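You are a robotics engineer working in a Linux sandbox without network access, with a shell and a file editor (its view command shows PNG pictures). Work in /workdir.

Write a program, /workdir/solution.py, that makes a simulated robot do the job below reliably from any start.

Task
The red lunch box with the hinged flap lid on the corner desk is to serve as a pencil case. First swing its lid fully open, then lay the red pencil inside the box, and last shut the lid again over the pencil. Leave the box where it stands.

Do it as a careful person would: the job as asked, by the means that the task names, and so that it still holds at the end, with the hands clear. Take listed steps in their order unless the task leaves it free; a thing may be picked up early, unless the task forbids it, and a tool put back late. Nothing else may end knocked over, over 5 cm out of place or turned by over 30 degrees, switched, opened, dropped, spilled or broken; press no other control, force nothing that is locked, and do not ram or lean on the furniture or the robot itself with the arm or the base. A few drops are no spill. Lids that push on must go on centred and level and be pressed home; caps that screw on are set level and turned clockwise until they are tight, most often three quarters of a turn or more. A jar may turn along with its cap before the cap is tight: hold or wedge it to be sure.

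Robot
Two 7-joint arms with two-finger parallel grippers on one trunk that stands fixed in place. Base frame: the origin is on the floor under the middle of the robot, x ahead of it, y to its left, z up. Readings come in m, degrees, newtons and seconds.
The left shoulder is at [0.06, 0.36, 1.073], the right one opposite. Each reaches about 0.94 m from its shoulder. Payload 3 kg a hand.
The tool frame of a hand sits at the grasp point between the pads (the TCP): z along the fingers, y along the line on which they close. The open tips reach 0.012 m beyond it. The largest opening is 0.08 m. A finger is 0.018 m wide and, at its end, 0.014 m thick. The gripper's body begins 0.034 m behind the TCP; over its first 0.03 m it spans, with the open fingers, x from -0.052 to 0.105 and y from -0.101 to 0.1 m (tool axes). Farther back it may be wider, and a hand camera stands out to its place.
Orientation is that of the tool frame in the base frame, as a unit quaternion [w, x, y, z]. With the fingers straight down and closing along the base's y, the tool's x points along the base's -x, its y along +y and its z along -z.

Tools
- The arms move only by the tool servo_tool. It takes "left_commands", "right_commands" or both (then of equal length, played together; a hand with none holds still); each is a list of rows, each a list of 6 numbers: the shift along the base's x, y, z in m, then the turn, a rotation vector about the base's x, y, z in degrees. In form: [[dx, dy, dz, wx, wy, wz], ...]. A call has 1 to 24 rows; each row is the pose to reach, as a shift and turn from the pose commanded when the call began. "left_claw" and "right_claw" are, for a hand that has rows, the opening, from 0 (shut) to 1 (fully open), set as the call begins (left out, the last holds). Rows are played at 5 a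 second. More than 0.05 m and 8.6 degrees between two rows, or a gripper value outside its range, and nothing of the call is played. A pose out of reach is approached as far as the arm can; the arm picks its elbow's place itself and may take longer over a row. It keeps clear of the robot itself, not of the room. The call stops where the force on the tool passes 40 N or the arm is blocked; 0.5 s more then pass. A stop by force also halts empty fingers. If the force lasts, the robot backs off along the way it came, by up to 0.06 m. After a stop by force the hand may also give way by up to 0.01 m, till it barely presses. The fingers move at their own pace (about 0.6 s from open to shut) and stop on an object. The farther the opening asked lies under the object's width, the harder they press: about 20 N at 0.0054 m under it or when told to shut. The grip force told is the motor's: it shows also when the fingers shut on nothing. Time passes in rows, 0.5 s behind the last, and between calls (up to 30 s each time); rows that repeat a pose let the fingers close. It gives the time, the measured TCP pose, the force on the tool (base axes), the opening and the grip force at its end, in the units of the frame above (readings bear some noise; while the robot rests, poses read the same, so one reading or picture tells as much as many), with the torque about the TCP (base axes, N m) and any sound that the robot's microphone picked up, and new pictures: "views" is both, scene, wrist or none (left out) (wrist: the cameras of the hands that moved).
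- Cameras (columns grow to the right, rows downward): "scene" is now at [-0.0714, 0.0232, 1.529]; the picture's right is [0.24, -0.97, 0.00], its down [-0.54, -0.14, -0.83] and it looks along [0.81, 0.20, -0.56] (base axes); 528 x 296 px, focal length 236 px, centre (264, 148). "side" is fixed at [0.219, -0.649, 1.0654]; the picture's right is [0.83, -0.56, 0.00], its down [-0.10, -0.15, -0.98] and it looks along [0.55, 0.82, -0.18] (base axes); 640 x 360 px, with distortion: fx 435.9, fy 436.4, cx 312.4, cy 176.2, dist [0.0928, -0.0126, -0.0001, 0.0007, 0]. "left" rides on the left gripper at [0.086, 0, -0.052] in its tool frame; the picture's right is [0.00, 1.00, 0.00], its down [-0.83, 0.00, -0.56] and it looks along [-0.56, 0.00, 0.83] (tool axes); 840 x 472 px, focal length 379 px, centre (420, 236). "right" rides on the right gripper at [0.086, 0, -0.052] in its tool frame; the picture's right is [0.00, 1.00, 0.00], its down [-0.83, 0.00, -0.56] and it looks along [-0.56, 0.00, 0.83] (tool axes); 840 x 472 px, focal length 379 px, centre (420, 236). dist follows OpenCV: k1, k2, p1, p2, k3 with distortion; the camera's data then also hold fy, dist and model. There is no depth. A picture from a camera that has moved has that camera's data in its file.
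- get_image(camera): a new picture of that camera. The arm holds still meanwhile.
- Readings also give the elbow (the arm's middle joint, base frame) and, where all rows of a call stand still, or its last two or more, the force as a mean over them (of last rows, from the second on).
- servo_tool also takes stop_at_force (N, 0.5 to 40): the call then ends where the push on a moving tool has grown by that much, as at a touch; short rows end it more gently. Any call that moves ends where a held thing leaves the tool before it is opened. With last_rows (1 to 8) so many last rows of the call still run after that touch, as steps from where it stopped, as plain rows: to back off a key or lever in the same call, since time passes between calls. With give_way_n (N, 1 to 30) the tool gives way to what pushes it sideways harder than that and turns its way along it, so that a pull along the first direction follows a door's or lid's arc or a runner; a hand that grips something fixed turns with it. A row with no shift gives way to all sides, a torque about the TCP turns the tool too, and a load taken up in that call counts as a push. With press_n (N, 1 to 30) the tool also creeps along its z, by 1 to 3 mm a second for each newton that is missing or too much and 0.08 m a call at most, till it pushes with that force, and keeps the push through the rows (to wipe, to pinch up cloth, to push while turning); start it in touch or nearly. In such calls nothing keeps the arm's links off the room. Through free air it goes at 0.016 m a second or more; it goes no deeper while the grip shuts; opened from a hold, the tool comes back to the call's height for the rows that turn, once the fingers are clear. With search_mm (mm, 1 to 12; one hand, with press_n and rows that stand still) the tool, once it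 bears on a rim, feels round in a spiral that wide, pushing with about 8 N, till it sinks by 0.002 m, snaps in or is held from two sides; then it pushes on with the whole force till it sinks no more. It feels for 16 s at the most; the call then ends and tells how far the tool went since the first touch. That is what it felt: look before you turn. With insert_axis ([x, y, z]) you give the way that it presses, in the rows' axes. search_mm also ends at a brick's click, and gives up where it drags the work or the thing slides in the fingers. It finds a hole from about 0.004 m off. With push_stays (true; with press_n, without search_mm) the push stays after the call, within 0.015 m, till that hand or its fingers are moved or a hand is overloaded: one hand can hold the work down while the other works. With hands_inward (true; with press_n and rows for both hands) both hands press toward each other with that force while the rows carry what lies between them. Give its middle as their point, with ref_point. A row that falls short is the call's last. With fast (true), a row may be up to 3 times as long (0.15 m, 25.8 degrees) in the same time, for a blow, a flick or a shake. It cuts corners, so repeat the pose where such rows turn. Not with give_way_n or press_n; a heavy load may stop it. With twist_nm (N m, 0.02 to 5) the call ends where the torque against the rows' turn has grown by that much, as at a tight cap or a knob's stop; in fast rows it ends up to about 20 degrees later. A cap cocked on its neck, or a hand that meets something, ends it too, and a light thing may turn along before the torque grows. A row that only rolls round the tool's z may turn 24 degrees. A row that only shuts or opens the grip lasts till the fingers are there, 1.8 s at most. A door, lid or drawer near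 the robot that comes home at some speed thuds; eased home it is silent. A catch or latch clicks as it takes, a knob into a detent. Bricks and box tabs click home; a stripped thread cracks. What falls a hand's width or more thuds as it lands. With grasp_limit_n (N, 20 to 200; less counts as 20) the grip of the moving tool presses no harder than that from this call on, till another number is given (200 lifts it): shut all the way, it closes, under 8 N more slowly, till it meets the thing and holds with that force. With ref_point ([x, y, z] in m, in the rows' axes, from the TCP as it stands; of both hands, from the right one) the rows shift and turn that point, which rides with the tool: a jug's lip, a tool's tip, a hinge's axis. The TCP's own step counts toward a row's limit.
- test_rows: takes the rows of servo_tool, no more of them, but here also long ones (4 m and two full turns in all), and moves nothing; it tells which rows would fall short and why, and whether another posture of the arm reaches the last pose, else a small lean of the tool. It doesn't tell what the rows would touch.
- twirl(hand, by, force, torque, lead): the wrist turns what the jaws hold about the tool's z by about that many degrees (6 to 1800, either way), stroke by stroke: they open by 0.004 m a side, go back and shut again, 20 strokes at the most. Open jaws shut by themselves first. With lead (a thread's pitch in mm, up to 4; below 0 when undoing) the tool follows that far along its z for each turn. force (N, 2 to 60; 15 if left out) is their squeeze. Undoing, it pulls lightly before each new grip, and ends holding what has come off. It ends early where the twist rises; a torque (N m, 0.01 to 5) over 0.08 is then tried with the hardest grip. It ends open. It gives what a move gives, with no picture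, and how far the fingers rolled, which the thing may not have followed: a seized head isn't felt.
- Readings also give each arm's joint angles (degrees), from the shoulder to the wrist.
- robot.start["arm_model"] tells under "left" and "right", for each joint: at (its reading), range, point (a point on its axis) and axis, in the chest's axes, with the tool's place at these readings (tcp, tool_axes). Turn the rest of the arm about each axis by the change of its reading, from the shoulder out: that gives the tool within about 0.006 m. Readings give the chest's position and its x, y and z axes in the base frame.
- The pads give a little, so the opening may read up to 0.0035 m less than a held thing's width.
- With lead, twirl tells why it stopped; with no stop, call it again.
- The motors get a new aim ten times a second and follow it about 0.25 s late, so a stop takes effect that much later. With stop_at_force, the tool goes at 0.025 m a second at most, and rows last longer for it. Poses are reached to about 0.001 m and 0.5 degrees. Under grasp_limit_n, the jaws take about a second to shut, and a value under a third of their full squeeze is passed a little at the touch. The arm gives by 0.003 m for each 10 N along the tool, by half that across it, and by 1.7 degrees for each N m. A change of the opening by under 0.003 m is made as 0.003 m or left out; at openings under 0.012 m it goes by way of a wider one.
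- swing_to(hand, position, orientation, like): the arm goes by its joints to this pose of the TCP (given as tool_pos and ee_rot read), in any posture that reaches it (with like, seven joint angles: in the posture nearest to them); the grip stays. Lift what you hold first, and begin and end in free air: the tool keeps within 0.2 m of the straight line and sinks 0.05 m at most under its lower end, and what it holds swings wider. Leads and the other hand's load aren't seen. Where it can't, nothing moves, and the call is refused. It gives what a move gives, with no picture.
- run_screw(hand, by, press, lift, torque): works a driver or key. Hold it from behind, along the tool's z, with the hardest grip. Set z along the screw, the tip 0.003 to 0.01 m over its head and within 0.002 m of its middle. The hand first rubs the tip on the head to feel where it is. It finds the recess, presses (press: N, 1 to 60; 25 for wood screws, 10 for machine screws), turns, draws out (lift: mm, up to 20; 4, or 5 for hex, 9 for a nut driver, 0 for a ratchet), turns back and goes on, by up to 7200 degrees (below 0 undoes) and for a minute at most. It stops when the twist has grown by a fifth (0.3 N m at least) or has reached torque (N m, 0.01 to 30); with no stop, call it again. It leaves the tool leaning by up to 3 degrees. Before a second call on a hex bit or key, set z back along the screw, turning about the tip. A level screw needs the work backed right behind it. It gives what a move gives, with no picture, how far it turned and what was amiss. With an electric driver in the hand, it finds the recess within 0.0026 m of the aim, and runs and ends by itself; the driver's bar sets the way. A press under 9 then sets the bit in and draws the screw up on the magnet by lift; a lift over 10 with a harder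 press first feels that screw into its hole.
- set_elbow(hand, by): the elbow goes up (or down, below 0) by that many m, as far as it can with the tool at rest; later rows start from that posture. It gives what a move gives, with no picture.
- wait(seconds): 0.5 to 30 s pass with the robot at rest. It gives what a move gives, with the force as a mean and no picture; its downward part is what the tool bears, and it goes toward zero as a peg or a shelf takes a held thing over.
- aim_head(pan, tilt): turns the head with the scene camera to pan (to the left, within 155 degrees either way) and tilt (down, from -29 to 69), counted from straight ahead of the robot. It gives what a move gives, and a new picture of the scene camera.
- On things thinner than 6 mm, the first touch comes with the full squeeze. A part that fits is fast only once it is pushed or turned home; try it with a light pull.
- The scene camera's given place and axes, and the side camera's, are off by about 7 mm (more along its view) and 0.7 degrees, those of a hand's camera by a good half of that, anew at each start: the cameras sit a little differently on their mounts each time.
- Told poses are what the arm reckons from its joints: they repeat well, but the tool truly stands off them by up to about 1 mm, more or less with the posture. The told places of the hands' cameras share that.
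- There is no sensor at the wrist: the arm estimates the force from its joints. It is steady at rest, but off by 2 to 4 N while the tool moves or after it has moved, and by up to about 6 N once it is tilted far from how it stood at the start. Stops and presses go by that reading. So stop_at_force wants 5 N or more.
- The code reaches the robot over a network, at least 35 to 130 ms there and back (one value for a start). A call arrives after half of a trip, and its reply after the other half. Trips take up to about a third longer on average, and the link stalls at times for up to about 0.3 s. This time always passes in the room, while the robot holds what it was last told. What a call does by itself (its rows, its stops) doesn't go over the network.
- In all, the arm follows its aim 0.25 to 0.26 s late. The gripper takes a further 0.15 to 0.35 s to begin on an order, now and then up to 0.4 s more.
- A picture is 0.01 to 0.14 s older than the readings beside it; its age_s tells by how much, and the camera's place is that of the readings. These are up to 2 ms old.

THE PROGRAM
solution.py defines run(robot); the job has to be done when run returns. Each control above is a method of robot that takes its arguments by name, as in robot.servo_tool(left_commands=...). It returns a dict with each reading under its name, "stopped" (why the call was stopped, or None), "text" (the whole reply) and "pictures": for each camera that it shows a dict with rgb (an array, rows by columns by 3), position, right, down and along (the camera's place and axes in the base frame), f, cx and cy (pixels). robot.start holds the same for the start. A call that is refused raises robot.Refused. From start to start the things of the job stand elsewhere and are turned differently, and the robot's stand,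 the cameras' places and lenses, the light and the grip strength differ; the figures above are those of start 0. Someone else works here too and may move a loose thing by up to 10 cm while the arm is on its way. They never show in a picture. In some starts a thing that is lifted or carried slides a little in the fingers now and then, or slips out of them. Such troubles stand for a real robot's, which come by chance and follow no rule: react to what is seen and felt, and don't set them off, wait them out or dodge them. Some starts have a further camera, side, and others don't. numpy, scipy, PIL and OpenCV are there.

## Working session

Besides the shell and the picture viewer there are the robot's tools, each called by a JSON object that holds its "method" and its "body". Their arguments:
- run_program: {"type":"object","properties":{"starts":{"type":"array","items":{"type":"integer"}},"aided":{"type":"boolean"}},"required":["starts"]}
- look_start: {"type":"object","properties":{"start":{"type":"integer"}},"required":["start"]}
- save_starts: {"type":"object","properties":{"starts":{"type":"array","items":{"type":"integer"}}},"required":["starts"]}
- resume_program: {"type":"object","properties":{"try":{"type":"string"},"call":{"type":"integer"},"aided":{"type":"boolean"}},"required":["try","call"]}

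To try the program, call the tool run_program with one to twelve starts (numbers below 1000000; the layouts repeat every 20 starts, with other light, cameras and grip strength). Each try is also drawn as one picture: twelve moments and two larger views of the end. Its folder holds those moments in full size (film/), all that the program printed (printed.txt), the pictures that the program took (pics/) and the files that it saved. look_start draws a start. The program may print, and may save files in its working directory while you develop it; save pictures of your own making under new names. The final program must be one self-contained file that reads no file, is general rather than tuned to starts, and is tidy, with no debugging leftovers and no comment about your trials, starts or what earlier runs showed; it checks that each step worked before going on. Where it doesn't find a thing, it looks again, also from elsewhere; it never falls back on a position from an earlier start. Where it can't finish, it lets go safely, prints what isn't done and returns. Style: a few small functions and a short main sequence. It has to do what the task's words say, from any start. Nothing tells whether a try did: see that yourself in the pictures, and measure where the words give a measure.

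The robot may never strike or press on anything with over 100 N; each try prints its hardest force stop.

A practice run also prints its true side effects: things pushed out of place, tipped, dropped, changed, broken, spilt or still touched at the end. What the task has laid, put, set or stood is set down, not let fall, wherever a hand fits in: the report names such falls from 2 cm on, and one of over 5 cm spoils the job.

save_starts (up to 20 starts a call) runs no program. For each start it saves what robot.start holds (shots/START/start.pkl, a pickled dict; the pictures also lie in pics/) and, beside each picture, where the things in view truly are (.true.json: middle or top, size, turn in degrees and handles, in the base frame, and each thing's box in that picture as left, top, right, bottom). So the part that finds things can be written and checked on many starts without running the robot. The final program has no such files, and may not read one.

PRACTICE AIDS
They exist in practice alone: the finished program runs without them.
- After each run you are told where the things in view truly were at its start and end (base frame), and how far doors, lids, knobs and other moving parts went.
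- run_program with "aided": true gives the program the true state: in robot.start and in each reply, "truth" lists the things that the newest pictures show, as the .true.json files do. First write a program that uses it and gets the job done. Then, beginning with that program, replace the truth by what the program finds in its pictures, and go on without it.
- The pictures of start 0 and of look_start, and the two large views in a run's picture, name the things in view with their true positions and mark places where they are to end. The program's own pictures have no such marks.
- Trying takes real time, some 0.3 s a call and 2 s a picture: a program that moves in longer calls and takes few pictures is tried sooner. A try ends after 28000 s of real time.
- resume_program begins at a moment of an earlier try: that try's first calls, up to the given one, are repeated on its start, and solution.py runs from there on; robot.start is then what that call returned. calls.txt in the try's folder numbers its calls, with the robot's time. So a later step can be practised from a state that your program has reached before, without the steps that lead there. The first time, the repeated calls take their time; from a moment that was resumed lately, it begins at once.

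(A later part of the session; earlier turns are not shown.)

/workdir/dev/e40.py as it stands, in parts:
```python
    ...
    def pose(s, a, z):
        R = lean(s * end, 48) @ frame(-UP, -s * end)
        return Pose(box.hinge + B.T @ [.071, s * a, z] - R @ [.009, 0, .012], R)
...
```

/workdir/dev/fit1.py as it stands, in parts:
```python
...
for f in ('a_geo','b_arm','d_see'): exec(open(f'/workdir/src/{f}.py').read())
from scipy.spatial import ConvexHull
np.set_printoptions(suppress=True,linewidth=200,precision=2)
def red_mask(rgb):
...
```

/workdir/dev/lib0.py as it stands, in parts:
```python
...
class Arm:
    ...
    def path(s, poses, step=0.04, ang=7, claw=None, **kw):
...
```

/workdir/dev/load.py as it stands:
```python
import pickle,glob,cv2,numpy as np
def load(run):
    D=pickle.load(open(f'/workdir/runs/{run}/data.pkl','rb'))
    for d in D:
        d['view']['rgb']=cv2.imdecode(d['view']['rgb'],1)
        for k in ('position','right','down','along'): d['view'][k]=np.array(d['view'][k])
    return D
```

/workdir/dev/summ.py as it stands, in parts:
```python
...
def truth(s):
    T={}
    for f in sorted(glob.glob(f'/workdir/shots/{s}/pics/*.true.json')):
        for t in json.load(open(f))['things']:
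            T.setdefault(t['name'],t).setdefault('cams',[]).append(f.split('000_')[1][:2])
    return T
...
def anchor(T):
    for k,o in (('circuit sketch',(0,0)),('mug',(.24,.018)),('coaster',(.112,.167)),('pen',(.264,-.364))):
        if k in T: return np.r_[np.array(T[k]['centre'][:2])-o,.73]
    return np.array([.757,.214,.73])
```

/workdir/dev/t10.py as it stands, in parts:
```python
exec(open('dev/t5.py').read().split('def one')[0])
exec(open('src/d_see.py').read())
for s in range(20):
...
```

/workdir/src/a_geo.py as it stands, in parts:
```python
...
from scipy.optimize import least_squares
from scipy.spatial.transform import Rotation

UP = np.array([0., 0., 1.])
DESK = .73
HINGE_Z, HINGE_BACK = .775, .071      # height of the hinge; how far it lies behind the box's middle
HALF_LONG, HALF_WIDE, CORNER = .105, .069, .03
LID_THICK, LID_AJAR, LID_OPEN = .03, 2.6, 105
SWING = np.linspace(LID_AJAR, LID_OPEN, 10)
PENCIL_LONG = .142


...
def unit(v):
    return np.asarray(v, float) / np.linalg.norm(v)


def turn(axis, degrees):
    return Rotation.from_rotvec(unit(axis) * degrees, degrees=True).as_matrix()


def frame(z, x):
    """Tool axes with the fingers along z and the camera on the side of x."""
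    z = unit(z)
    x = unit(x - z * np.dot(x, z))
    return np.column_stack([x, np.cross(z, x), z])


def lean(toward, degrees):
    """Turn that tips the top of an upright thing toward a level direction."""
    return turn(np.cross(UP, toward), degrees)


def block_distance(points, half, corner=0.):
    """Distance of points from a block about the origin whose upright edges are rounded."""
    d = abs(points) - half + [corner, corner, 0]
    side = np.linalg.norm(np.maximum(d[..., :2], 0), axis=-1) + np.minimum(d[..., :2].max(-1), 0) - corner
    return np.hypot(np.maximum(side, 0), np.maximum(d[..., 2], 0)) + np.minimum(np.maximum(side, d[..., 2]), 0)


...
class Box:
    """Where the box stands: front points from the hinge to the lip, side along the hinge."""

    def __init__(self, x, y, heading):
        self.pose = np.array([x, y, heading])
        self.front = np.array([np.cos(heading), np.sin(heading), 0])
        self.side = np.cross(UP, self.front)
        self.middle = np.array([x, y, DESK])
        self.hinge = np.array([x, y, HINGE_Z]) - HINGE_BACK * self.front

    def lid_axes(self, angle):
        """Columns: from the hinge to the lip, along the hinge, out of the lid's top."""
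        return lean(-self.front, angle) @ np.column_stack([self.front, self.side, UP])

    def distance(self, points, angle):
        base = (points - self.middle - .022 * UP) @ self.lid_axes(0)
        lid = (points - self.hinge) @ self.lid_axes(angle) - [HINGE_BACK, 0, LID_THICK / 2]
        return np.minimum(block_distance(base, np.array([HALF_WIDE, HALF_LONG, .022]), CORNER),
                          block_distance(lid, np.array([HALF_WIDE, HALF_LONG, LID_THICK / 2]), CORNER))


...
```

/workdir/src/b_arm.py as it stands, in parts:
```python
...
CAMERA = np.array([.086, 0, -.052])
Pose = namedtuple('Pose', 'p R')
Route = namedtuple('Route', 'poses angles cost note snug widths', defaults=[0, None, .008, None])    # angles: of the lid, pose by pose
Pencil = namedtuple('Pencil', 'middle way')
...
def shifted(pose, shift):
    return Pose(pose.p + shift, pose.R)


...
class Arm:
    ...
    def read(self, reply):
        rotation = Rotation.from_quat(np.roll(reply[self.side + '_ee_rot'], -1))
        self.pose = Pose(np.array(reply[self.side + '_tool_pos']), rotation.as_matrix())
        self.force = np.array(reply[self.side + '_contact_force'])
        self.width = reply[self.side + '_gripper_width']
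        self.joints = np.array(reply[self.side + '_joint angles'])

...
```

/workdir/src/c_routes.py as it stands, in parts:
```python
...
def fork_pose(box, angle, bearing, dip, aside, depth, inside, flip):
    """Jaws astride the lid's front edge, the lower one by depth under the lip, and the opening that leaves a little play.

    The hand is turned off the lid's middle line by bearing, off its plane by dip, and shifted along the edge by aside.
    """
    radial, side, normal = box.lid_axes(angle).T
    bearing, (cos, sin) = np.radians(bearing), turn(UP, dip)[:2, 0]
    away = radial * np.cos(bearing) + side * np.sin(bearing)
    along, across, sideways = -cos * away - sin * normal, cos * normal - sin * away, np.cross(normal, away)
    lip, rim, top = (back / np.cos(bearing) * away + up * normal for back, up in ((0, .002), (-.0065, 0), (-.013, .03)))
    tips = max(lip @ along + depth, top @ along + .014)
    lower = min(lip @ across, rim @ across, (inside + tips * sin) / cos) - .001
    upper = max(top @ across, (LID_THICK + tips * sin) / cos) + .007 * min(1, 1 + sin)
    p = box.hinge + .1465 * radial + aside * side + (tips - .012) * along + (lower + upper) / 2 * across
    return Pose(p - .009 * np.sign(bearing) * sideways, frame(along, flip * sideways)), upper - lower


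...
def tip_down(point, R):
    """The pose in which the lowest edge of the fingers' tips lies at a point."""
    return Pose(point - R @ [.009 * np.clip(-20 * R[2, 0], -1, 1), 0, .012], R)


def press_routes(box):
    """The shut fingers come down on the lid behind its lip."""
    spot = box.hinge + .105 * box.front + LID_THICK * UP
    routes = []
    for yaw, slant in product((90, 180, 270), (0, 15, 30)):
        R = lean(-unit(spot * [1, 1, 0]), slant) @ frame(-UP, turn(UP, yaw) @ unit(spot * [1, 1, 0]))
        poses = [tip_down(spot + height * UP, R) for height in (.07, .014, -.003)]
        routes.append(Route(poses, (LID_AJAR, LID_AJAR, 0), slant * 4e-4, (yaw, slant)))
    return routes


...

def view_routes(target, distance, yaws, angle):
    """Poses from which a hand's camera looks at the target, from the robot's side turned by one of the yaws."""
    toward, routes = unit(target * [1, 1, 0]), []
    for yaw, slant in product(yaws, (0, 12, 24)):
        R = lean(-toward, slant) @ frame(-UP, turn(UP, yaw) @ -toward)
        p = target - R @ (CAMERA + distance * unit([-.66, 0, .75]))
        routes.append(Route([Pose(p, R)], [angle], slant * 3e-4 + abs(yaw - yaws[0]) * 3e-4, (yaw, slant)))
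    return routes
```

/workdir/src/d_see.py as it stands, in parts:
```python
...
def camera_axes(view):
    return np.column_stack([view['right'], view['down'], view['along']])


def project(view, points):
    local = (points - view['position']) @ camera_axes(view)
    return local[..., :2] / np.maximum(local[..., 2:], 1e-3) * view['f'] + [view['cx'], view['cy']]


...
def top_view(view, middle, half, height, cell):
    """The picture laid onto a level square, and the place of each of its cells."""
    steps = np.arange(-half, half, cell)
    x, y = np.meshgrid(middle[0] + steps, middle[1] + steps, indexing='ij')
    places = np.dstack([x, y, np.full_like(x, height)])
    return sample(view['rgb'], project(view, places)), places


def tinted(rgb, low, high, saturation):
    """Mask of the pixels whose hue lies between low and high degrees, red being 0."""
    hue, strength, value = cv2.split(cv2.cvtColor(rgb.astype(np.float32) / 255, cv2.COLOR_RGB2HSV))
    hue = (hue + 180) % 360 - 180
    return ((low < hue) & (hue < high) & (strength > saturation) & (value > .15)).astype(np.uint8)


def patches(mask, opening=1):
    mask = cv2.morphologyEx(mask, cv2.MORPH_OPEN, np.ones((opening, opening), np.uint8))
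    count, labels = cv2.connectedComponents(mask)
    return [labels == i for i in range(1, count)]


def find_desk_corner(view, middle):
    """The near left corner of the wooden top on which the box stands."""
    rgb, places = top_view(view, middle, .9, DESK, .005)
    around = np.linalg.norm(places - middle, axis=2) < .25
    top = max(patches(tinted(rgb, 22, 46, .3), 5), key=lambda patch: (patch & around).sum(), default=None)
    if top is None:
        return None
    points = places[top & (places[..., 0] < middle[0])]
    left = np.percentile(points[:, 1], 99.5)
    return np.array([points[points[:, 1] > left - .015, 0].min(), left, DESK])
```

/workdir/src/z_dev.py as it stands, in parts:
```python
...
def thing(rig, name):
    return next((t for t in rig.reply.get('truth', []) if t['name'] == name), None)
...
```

View /workdir/dev/m.jpg

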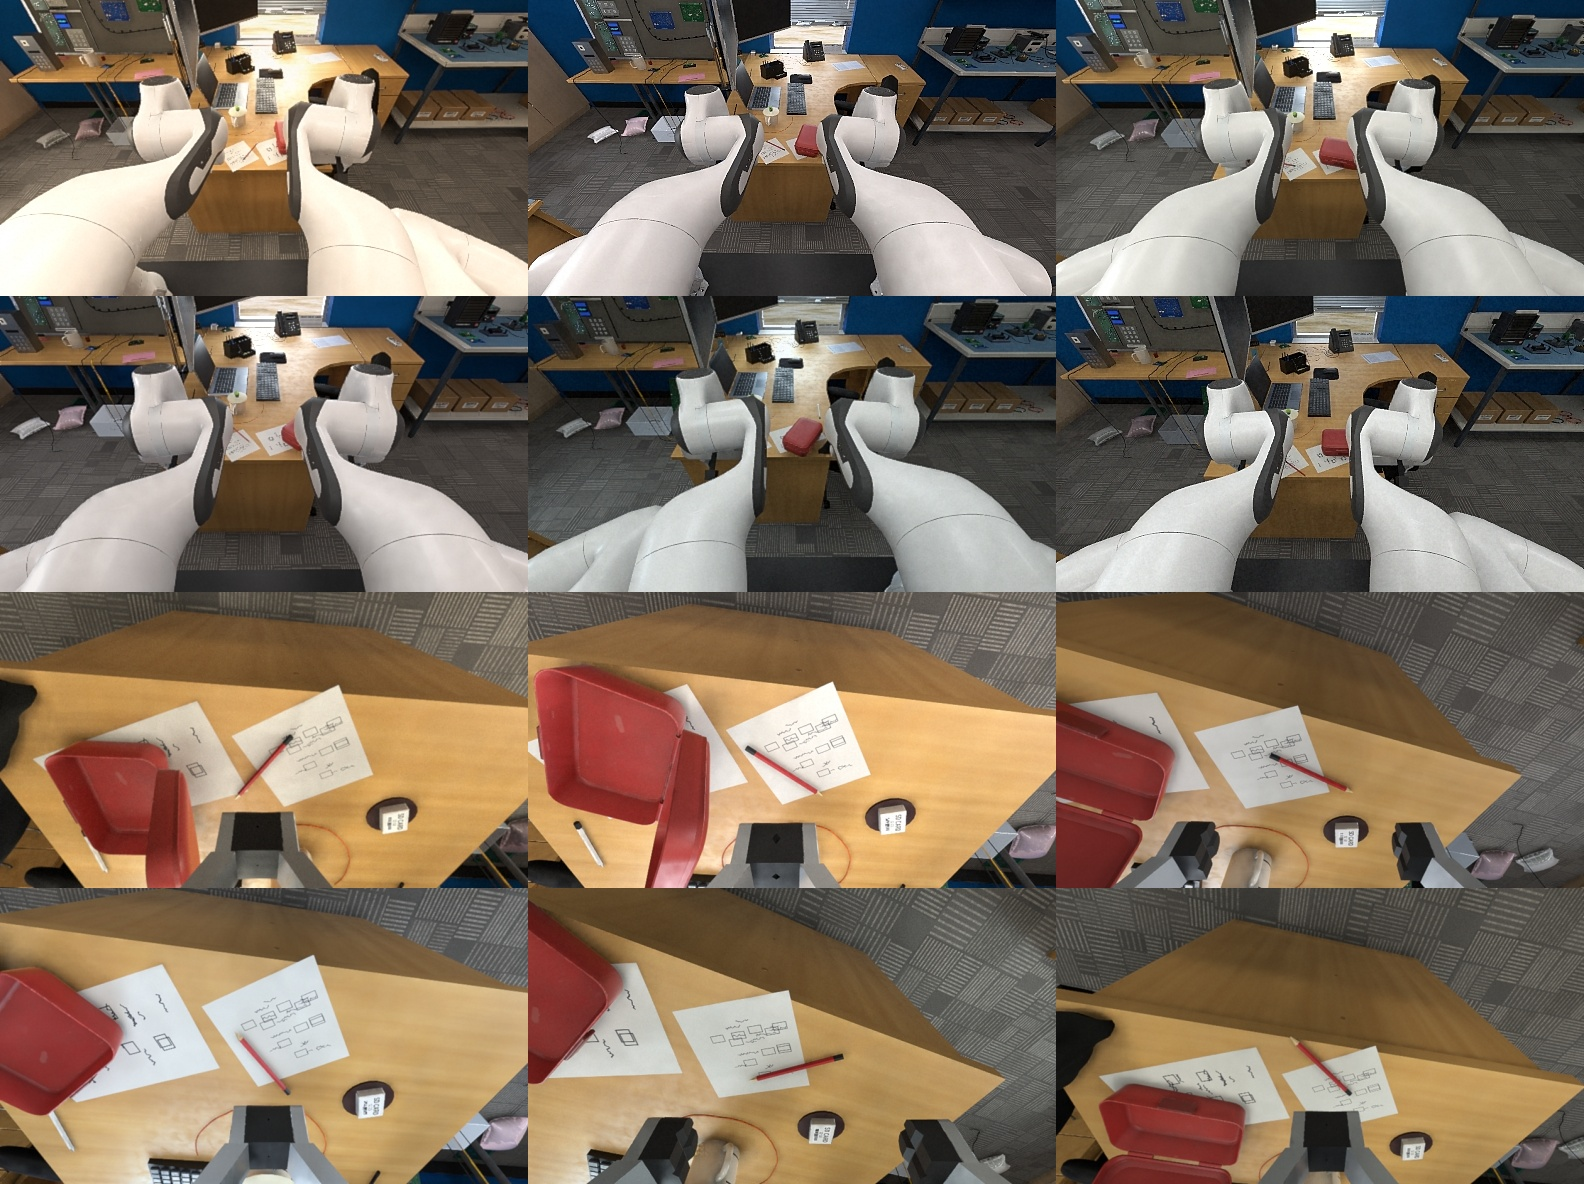

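```bash
cd /workdir; mkdir -p dev/old; cp -r src dev/old/src_072; python3 - <<'E'
p='src/a_geo.py'; s=open(p).read()
s=s.replace("HALF_LONG, HALF_WIDE, CORNER = .105, .069, .03","HALF_LONG, HALF_WIDE, CORNER = .105, .069, .0235")
s=s.replace("from scipy.spatial.transform","from scipy.spatial import ConvexHull\nfrom scipy.spatial.transform")
s=s.replace("PENCIL_LONG = .142\n","")
s=s.replace('''    """Where the box stands: front points from the hinge to the lip, side along the hinge."""

    def __init__(self, x, y, heading):
        self.pose = np.array([x, y, heading])
        self.front = np.array([np.cos(heading), np.sin(heading), 0])
''','''    """Where the box stands and how far its lid is open: front points from the hinge to the lip, side along the hinge."""

    def __init__(self, x, y, heading, angle=0.):
        self.pose, self.angle = np.array([x, y, heading]), angle
        self.front = turn(UP, heading)[:, 0]
''')
open(p,'w').write(s)

p='src/c_routes.py'; s=open(p).read()
s=s.replace("+ .007 * min(1, 1 + sin)","+ .007").replace("box.hinge + .105 * box.front + LID_THICK","box.hinge + .112 * box.front + LID_THICK")
s=s[:s.index("def view_routes")]+'''def view_routes(box, target, distance, yaws, pitch=0):
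    """Poses that show the target to a hand's camera: obliquely from the robot's side turned by a yaw, from above with pitch."""
    toward, routes = unit(target * [1, 1, 0]), []
    for yaw, slant in product(yaws, (0, 12, 24)):
        camera = turn(UP, yaw) @ -toward
        R = lean(-toward, slant) @ lean(-camera, pitch) @ frame(-UP, camera)
        p = target - R @ (CAMERA + distance * unit([-.66, 0, .75]))
        routes.append(Route([Pose(p, R)], [box.angle], slant * (3e-4 + pitch * 3e-5) + yaws.index(yaw) * .005))
    return routes


def slide_routes(box, goal):
    """The tips of the open fingers rest on the shut lid and take the box along."""
    spot, routes = box.middle + (HINGE_Z + LID_THICK - DESK) * UP, []
    toward, by = unit(spot * [1, 1, 0]), (goal.pose[2] - box.pose[2] + 180) % 360 - 180
    for flip, slant in product((1, -1), (0, 15, 30)):
        R = lean(-toward, slant) @ frame(-UP, flip * toward)
        first, last = tip_down(spot - .002 * UP, R), tip_down(spot + goal.middle - box.middle - .002 * UP, turn(UP, by) @ R)
        poses = [shifted(first, .07 * UP), shifted(first, .012 * UP), first, last, shifted(last, .012 * UP), shifted(last, .07 * UP)]
        routes.append(Route(poses, [0] * 6, slant * 4e-4))
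    return routes
'''
open(p,'w').write(s)

p='src/d_see.py'; s=open(p).read()
a=s.index("def tinted")
s=s[:a]+'''def tinted(rgb, low, high, saturation):
    """Mask of the pixels whose hue lies between low and high degrees, red being 0."""
    hue, strength, value = cv2.split(cv2.cvtColor(rgb.astype(np.float32) / 255, cv2.COLOR_RGB2HSV))
    hue = (hue + 180) % 360 - 180
    return ((low < hue) & (hue < high) & (strength > saturation) & (value > .15)).astype(np.uint8)


def redness(rgb):
    """How red each pixel is, about nothing for wood, paper and greys, and the mask of the red things."""
    r, g, b = cv2.split(cv2.GaussianBlur(rgb.astype(np.float32), (0, 0), .8))
    red = r - 2 * g + b
    return red, ((red > .17 * (r + 25)) & (red > .5 * morph(red, cv2.MORPH_DILATE, 7))).astype(np.uint8)


def morph(image, operation, size):
    return cv2.morphologyEx(image, operation, cv2.getStructuringElement(cv2.MORPH_ELLIPSE, (size, size)))


def patches(mask):
    count, labels = cv2.connectedComponents(mask)
    return [labels == i for i in range(1, count)]


def extent(points):
    """Middle, direction, length and breadth of a level patch."""
    axes = np.linalg.svd(points - points.mean(0), full_matrices=False)[2]
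    low, high = np.percentile(points @ axes.T, (.5, 99.5), axis=0)
    return (low + high) / 2 @ axes, axes[0], *(high - low)[:2]


def spot_box(view):
    """Roughly where the box stands, from the head's picture; which long side has the lip is left open."""
    rgb, places = top_view(view, (.7, 0), .6, HINGE_Z, .004)
    patch = max(patches(morph(redness(rgb)[1], cv2.MORPH_OPEN, 9)), key=np.sum, default=None)
    if patch is not None:
        middle, way, length, breadth = extent(places[patch])
        if .18 < length < .33 and .11 < breadth < .26:
            return Box(*middle[:2], np.degrees(np.arctan2(way[1], way[0])) + 90)


def spot_desk_corner(view, box):
    """The near left corner of the wooden top on which the box stands."""
    rgb, places = top_view(view, box.middle, .9, DESK, .005)
    around = np.linalg.norm(places - box.middle, axis=2) < .25
    wood = patches(morph(tinted(rgb, 22, 46, .3), cv2.MORPH_OPEN, 5))
    top = max(wood, key=lambda patch: (patch & around).sum(), default=around & False)
    points = places[top & (places[..., 0] < box.middle[0])]
    if len(points) > 1000:
        left = np.percentile(points[:, 1], 99.5)
        return np.array([points[points[:, 1] > left - .015, 0].min(), left, DESK])


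def shell(*rings):
    """Corner points of a part of the box; each ring gives a height over the hinge and the half width there."""
    arc = np.array([turn(UP, angle)[:2, 0] for angle in np.linspace(0, 90, 5)]) * CORNER - CORNER
    return np.array([[HINGE_BACK + sx * (half + x), sy * (half + .0357 + y), z]
                     for (z, half), (x, y), sx, sy in product(rings, arc, (1, -1), (1, -1))])


def block(*ranges):
    return np.array(list(product(*ranges)))


# The convex parts of the box, in the axes of Box.lid_axes: base, flap and knuckles; lid and lip.
BASE_PARTS = [shell((-.045, .06), (-.038, .063), (-.0015, .0678)), block((.13, .1412), (-.0235, .0235), (-.0225, -.002)),
              *(block((-.0021, .003), (side * .035, side * .083), (-.001, .001)) for side in (1, -1))]
LID_PARTS = [shell((0, .0684), (.0237, .0658), (.028, .061)), block((.14, .1449), (-.0337, .0337), (.002, .009))]


def outline(view):
    """Pixels on the sharp stretches of the edge of the largest red thing."""
    red, mask = redness(view['rgb'])
    mask = morph(morph(mask, cv2.MORPH_CLOSE, 5), cv2.MORPH_OPEN, 9)
    contours = cv2.findContours(mask, cv2.RETR_EXTERNAL, cv2.CHAIN_APPROX_NONE)[0]
    edge = max(contours, key=cv2.contourArea, default=np.zeros((0, 1, 2), int))[::3, 0]
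    return edge[morph(red, cv2.MORPH_GRADIENT, 5)[edge[:, 1], edge[:, 0]] > 25]


def outside(view, pixels, box):
    """By how many pixels each one lies outside the box's silhouette."""
    parts = [box.hinge + part @ box.lid_axes(angle).T for parts, angle in ((BASE_PARTS, 0), (LID_PARTS, box.angle)) for part in parts]
    hulls = [ConvexHull(project(view, part)).equations for part in parts]
    return np.min([(pixels @ hull[:, :2].T + hull[:, 2]).max(1) for hull in hulls], 0)


def remounted(view, error):
    """The view with its camera shifted and turned on its mount, in units of the usual error."""
    axes = camera_axes(view)
    right, down, along = (axes @ Rotation.from_rotvec(error[3:] * .4, degrees=True).as_matrix()).T
    return dict(view, position=view['position'] + axes @ error[:3] * .003, right=right, down=down, along=along)


def fit_box(views, guess):
    """Fits the box, and the camera's mount with it, to the outlines; gives the share of them that agrees, and the box."""
    edges = [outline(view) for view in views]

    def misses(x, slack):
        off = np.concatenate([outside(remounted(view, x[4:10]), edge, Box(*x[:4])) for view, edge in zip(views, edges)])
        return np.r_[x[4:], .3 * slack * np.arctan((off + .5 + .5 * x[10]) / slack)]

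    x = np.r_[guess.pose, guess.angle, np.zeros(7)]
    for slack in (30, 5, 1):
        fit = least_squares(misses, x, x_scale=[.001, .001] + [1] * 9, max_nfev=25, ftol=1e-4, args=(slack,))
        x = fit.x
    return np.sum(abs(fit.fun[7:]) < .3) / max(len(fit.fun) - 7, 300), Box(*x[:4])


def spot_pencil(view, near):
    """The pencil on the desk: a straight, thin, red thing of its length."""
    rgb, places = top_view(view, near, .3, DESK + .005, .001)
    mask = redness(rgb)[1] & tinted(rgb, -25, 12, .3)
    thin = morph(mask & ~morph(morph(mask, cv2.MORPH_OPEN, 17), cv2.MORPH_DILATE, 7), cv2.MORPH_OPEN, 3)
    for patch in patches(thin):
        if patch.sum() > 400:
            middle, way, length, breadth = extent(places[patch])
            if .1 < length < .14 and breadth < .014:
                return Pencil(middle, way)


def pencil_on_floor(view, box):
    """Whether the pencil's two ends, which are not red, show on the floor of the box."""
    rgb, places = top_view(view, box.middle, .13, DESK + .008, .001)
    floor = block_distance((places - box.middle) @ box.lid_axes(0), np.array([.063, .098, 1]), CORNER) < 0
    red = redness(rgb)[0]
    pale = (red < .55 * morph(red, cv2.MORPH_CLOSE, 21)) & floor
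    spots = [places[patch].mean(0) for patch in patches(pale.astype(np.uint8)) if 8 < patch.sum() < 250]
    return any(.118 < np.linalg.norm(a - b) < .14 for a, b in product(spots, spots))
'''
open(p,'w').write(s)
E
cat > dev/v2.py <<'E'
import sys; sys.path.insert(0,'/workdir/dev')
from load import *
for f in ('a_geo','b_arm','c_routes','d_see'): exec(open(f'/workdir/src/{f}.py').read())
np.set_printoptions(suppress=True,linewidth=200,precision=1)
def tbox(T):
    l=next(t for t in T if t['name']=='lunch box lid'); ax=np.array(l['axis']); n=unit(np.cross(UP,ax)*[1,1,0])
    if l['now']<60: n=unit(n+unit((np.array(l['handles'][0])-l['pivot'])*[1,1,0]))
    return Box(*(np.array(l['pivot'])+HINGE_BACK*n)[:2],np.degrees(np.arctan2(n[1],n[0])),l['now'])
def diff(b,t): return np.r_[(b.middle-t.middle)@t.lid_axes(0)[:,:2]*1e3,(b.pose[2]-t.pose[2]+180)%360-180,b.angle-t.angle]
if __name__=='__main__':
  from summ import truth,anchor
  for s in range(20):
    st=pickle.load(open(f'/workdir/shots/{s}/start.pkl','rb')); T=truth(s); t=tbox(list(T.values())); v=st['pictures']['scene']; b=spot_box(v)
    c=b and spot_desk_corner(v,b)
    print(s, b and np.r_[(b.middle-t.middle)[:2]*1e3,(b.pose[2]-t.pose[2]+90)%180-90], None if c is None else ((c-(b.middle-t.middle))-anchor(T)-[-.112,.379,0])[:2]*1e3,end=' | ')
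  print()
  for s in (20,22,26,28,30,34,39):
    D=load(f'072_start{s}'); d=[d for d in D if d['tag']=='pencil'][0]; tp=next(t for t in d['truth'] if t['name']=='pencil')
    p=spot_pencil(d['view'],np.array(tp['centre'])+[.05,.05,0])
    print(s,p and ((p.middle-tp['centre'])*1e3,round((np.degrees(np.arctan2(p.way[1],p.way[0]))-tp['yaw']+90)%180-90,1)),[pencil_on_floor(d['view'],tbox(d['truth'])) for d in D if d['tag'] in('open','filled') and d['cam']=='right'],end=' ')
    for tag in ('shut','ajar','open'):
        V=[d for d in D if d['tag']==tag and d['cam']=='right']; t=tbox(V[0]['truth']); q,b=fit_box([d['view'] for d in V],Box(*(t.pose+[.03,.03,20]),t.angle-3)); print(f'{q:.2f}',diff(b,t),end=' ')
    print()
E
export OMP_NUM_THREADS=1; time python3 dev/v2.py
```

```text
0 [-14.8   0.3  -3.9] [  2.8 -15.9] | 1 [-6.6 20.9  0.8] [-5.  -5.7] | 2 [-2.3 19.1  3.3] [-11.1 -11.4] | 3 [25.1 -1.3 17.4] [-53.9   7.2] | 4 [ 15.1 -19.6  19.5] [-16.1  -5.4] | 5 [-9.6  2.5  0.6] [  7.6 -13. ] | 6 [  1.4 -12.9  -6.8] [ 3.3 -5.2] | 7 [ 2.7 -3.  -1. ] [ 0.2 -1.5] | 8 [ -8.4   6.5 -21.9] [ -3.6 -10.5] | 9 [ 11.4  -0.9 -11.4] [3.8 7.2] | 10 [9.5 9.4 6.6] [ 3.4 -7. ] | 11 [-0.8  1.3 -4.9] [ 6.9 -7.6] | 12 [11.5 11.9  1.8] [-0.8 -2.4] | 13 [-19.7 -10.3  -0.8] [16.1 -1.8] | 14 [12.2 -2.6  5.4] [-0.  -9.2] | 15 [21.8  8.6 15.6] [1.  5.4] | 16 [21.9  3.7 -5.1] [-3.5 -5.9] | 17 [ 2.4 12.  -0.8] [12.5  7. ] | 18 [-2.4 11.1  2.8] [-6.5  4.1] | 19 [-15.7  14.8   5.7] [8.  6.7] | 
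20 (array([-1.5, -5.1,  1. ]), np.float64(0.1)) [False, False, False, False, True, True] 0.92 [-0.5  0.5 -0.3  0.3] 0.95 [-0.7 -0.2 -0.3  0.2] 0.92 [-0.2  0.3 -0.6 -0.1] 
22 (array([ 3.5, -5.7,  1. ]), np.float64(-0.4)) [False, False, False, True, True, True] 0.98 [-1.1  1.8 -0.2  0.5] 0.99 [ 0.6  1.4 -0.3  0.9] 0.97 [-0.7  1.5 -0.8 -0.2] 
26 (array([ 7.5, -7.3,  1. ]), np.float64(-0.3)) [False, False, False, True, True, True] 1.00 [ 0.6 -0.9 -0.1  0.2] 0.98 [ 0.1 -0.5 -0.1 -0. ] 0.95 [ 0.6 -1.   0.  -0.2] 
28 (array([ 4.3, -4.9,  1. ]), np.float64(0.3)) [False, False, False, True, True, True] 0.97 [ 0.2 -0.5  0.   0.1] 0.95 [-0.  -0.   0.2  0. ] 0.94 [-0.7  0.3 -0.1 -0.6] 
30 (array([-3.7,  0.4,  1. ]), np.float64(-0.1)) [False, False, False, True, True, False] 0.91 [-0.1  0.7 -0.1 -1.1] 0.94 [ 0.5  0.6  0.  -0.6] 0.92 [0.3 0.2 0.2 0.2] 
34 (array([1.6, 4.2, 1. ]), np.float64(-0.1)) [False, False, False, True, True, True] 0.99 [-0.2 -0.2  0.1 -0.9] 0.99 [-0.3  0.2  0.3 -0.9] 0.91 [-0.5 -0.   0.2 -0.1] 
39 (array([-1. ,  4.2,  1. ]), np.float64(-0.1)) [False, False, False, True, True, True] 0.95 [ 1.  -0.5  0.1  0.4] 0.94 [ 1.2 -0.1  0.1  0.6] 0.93 [ 1.6 -0.7 -0.1 -0.3] 
real	0m9.870s
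user	0m9.647s
sys	0m0.268s
```

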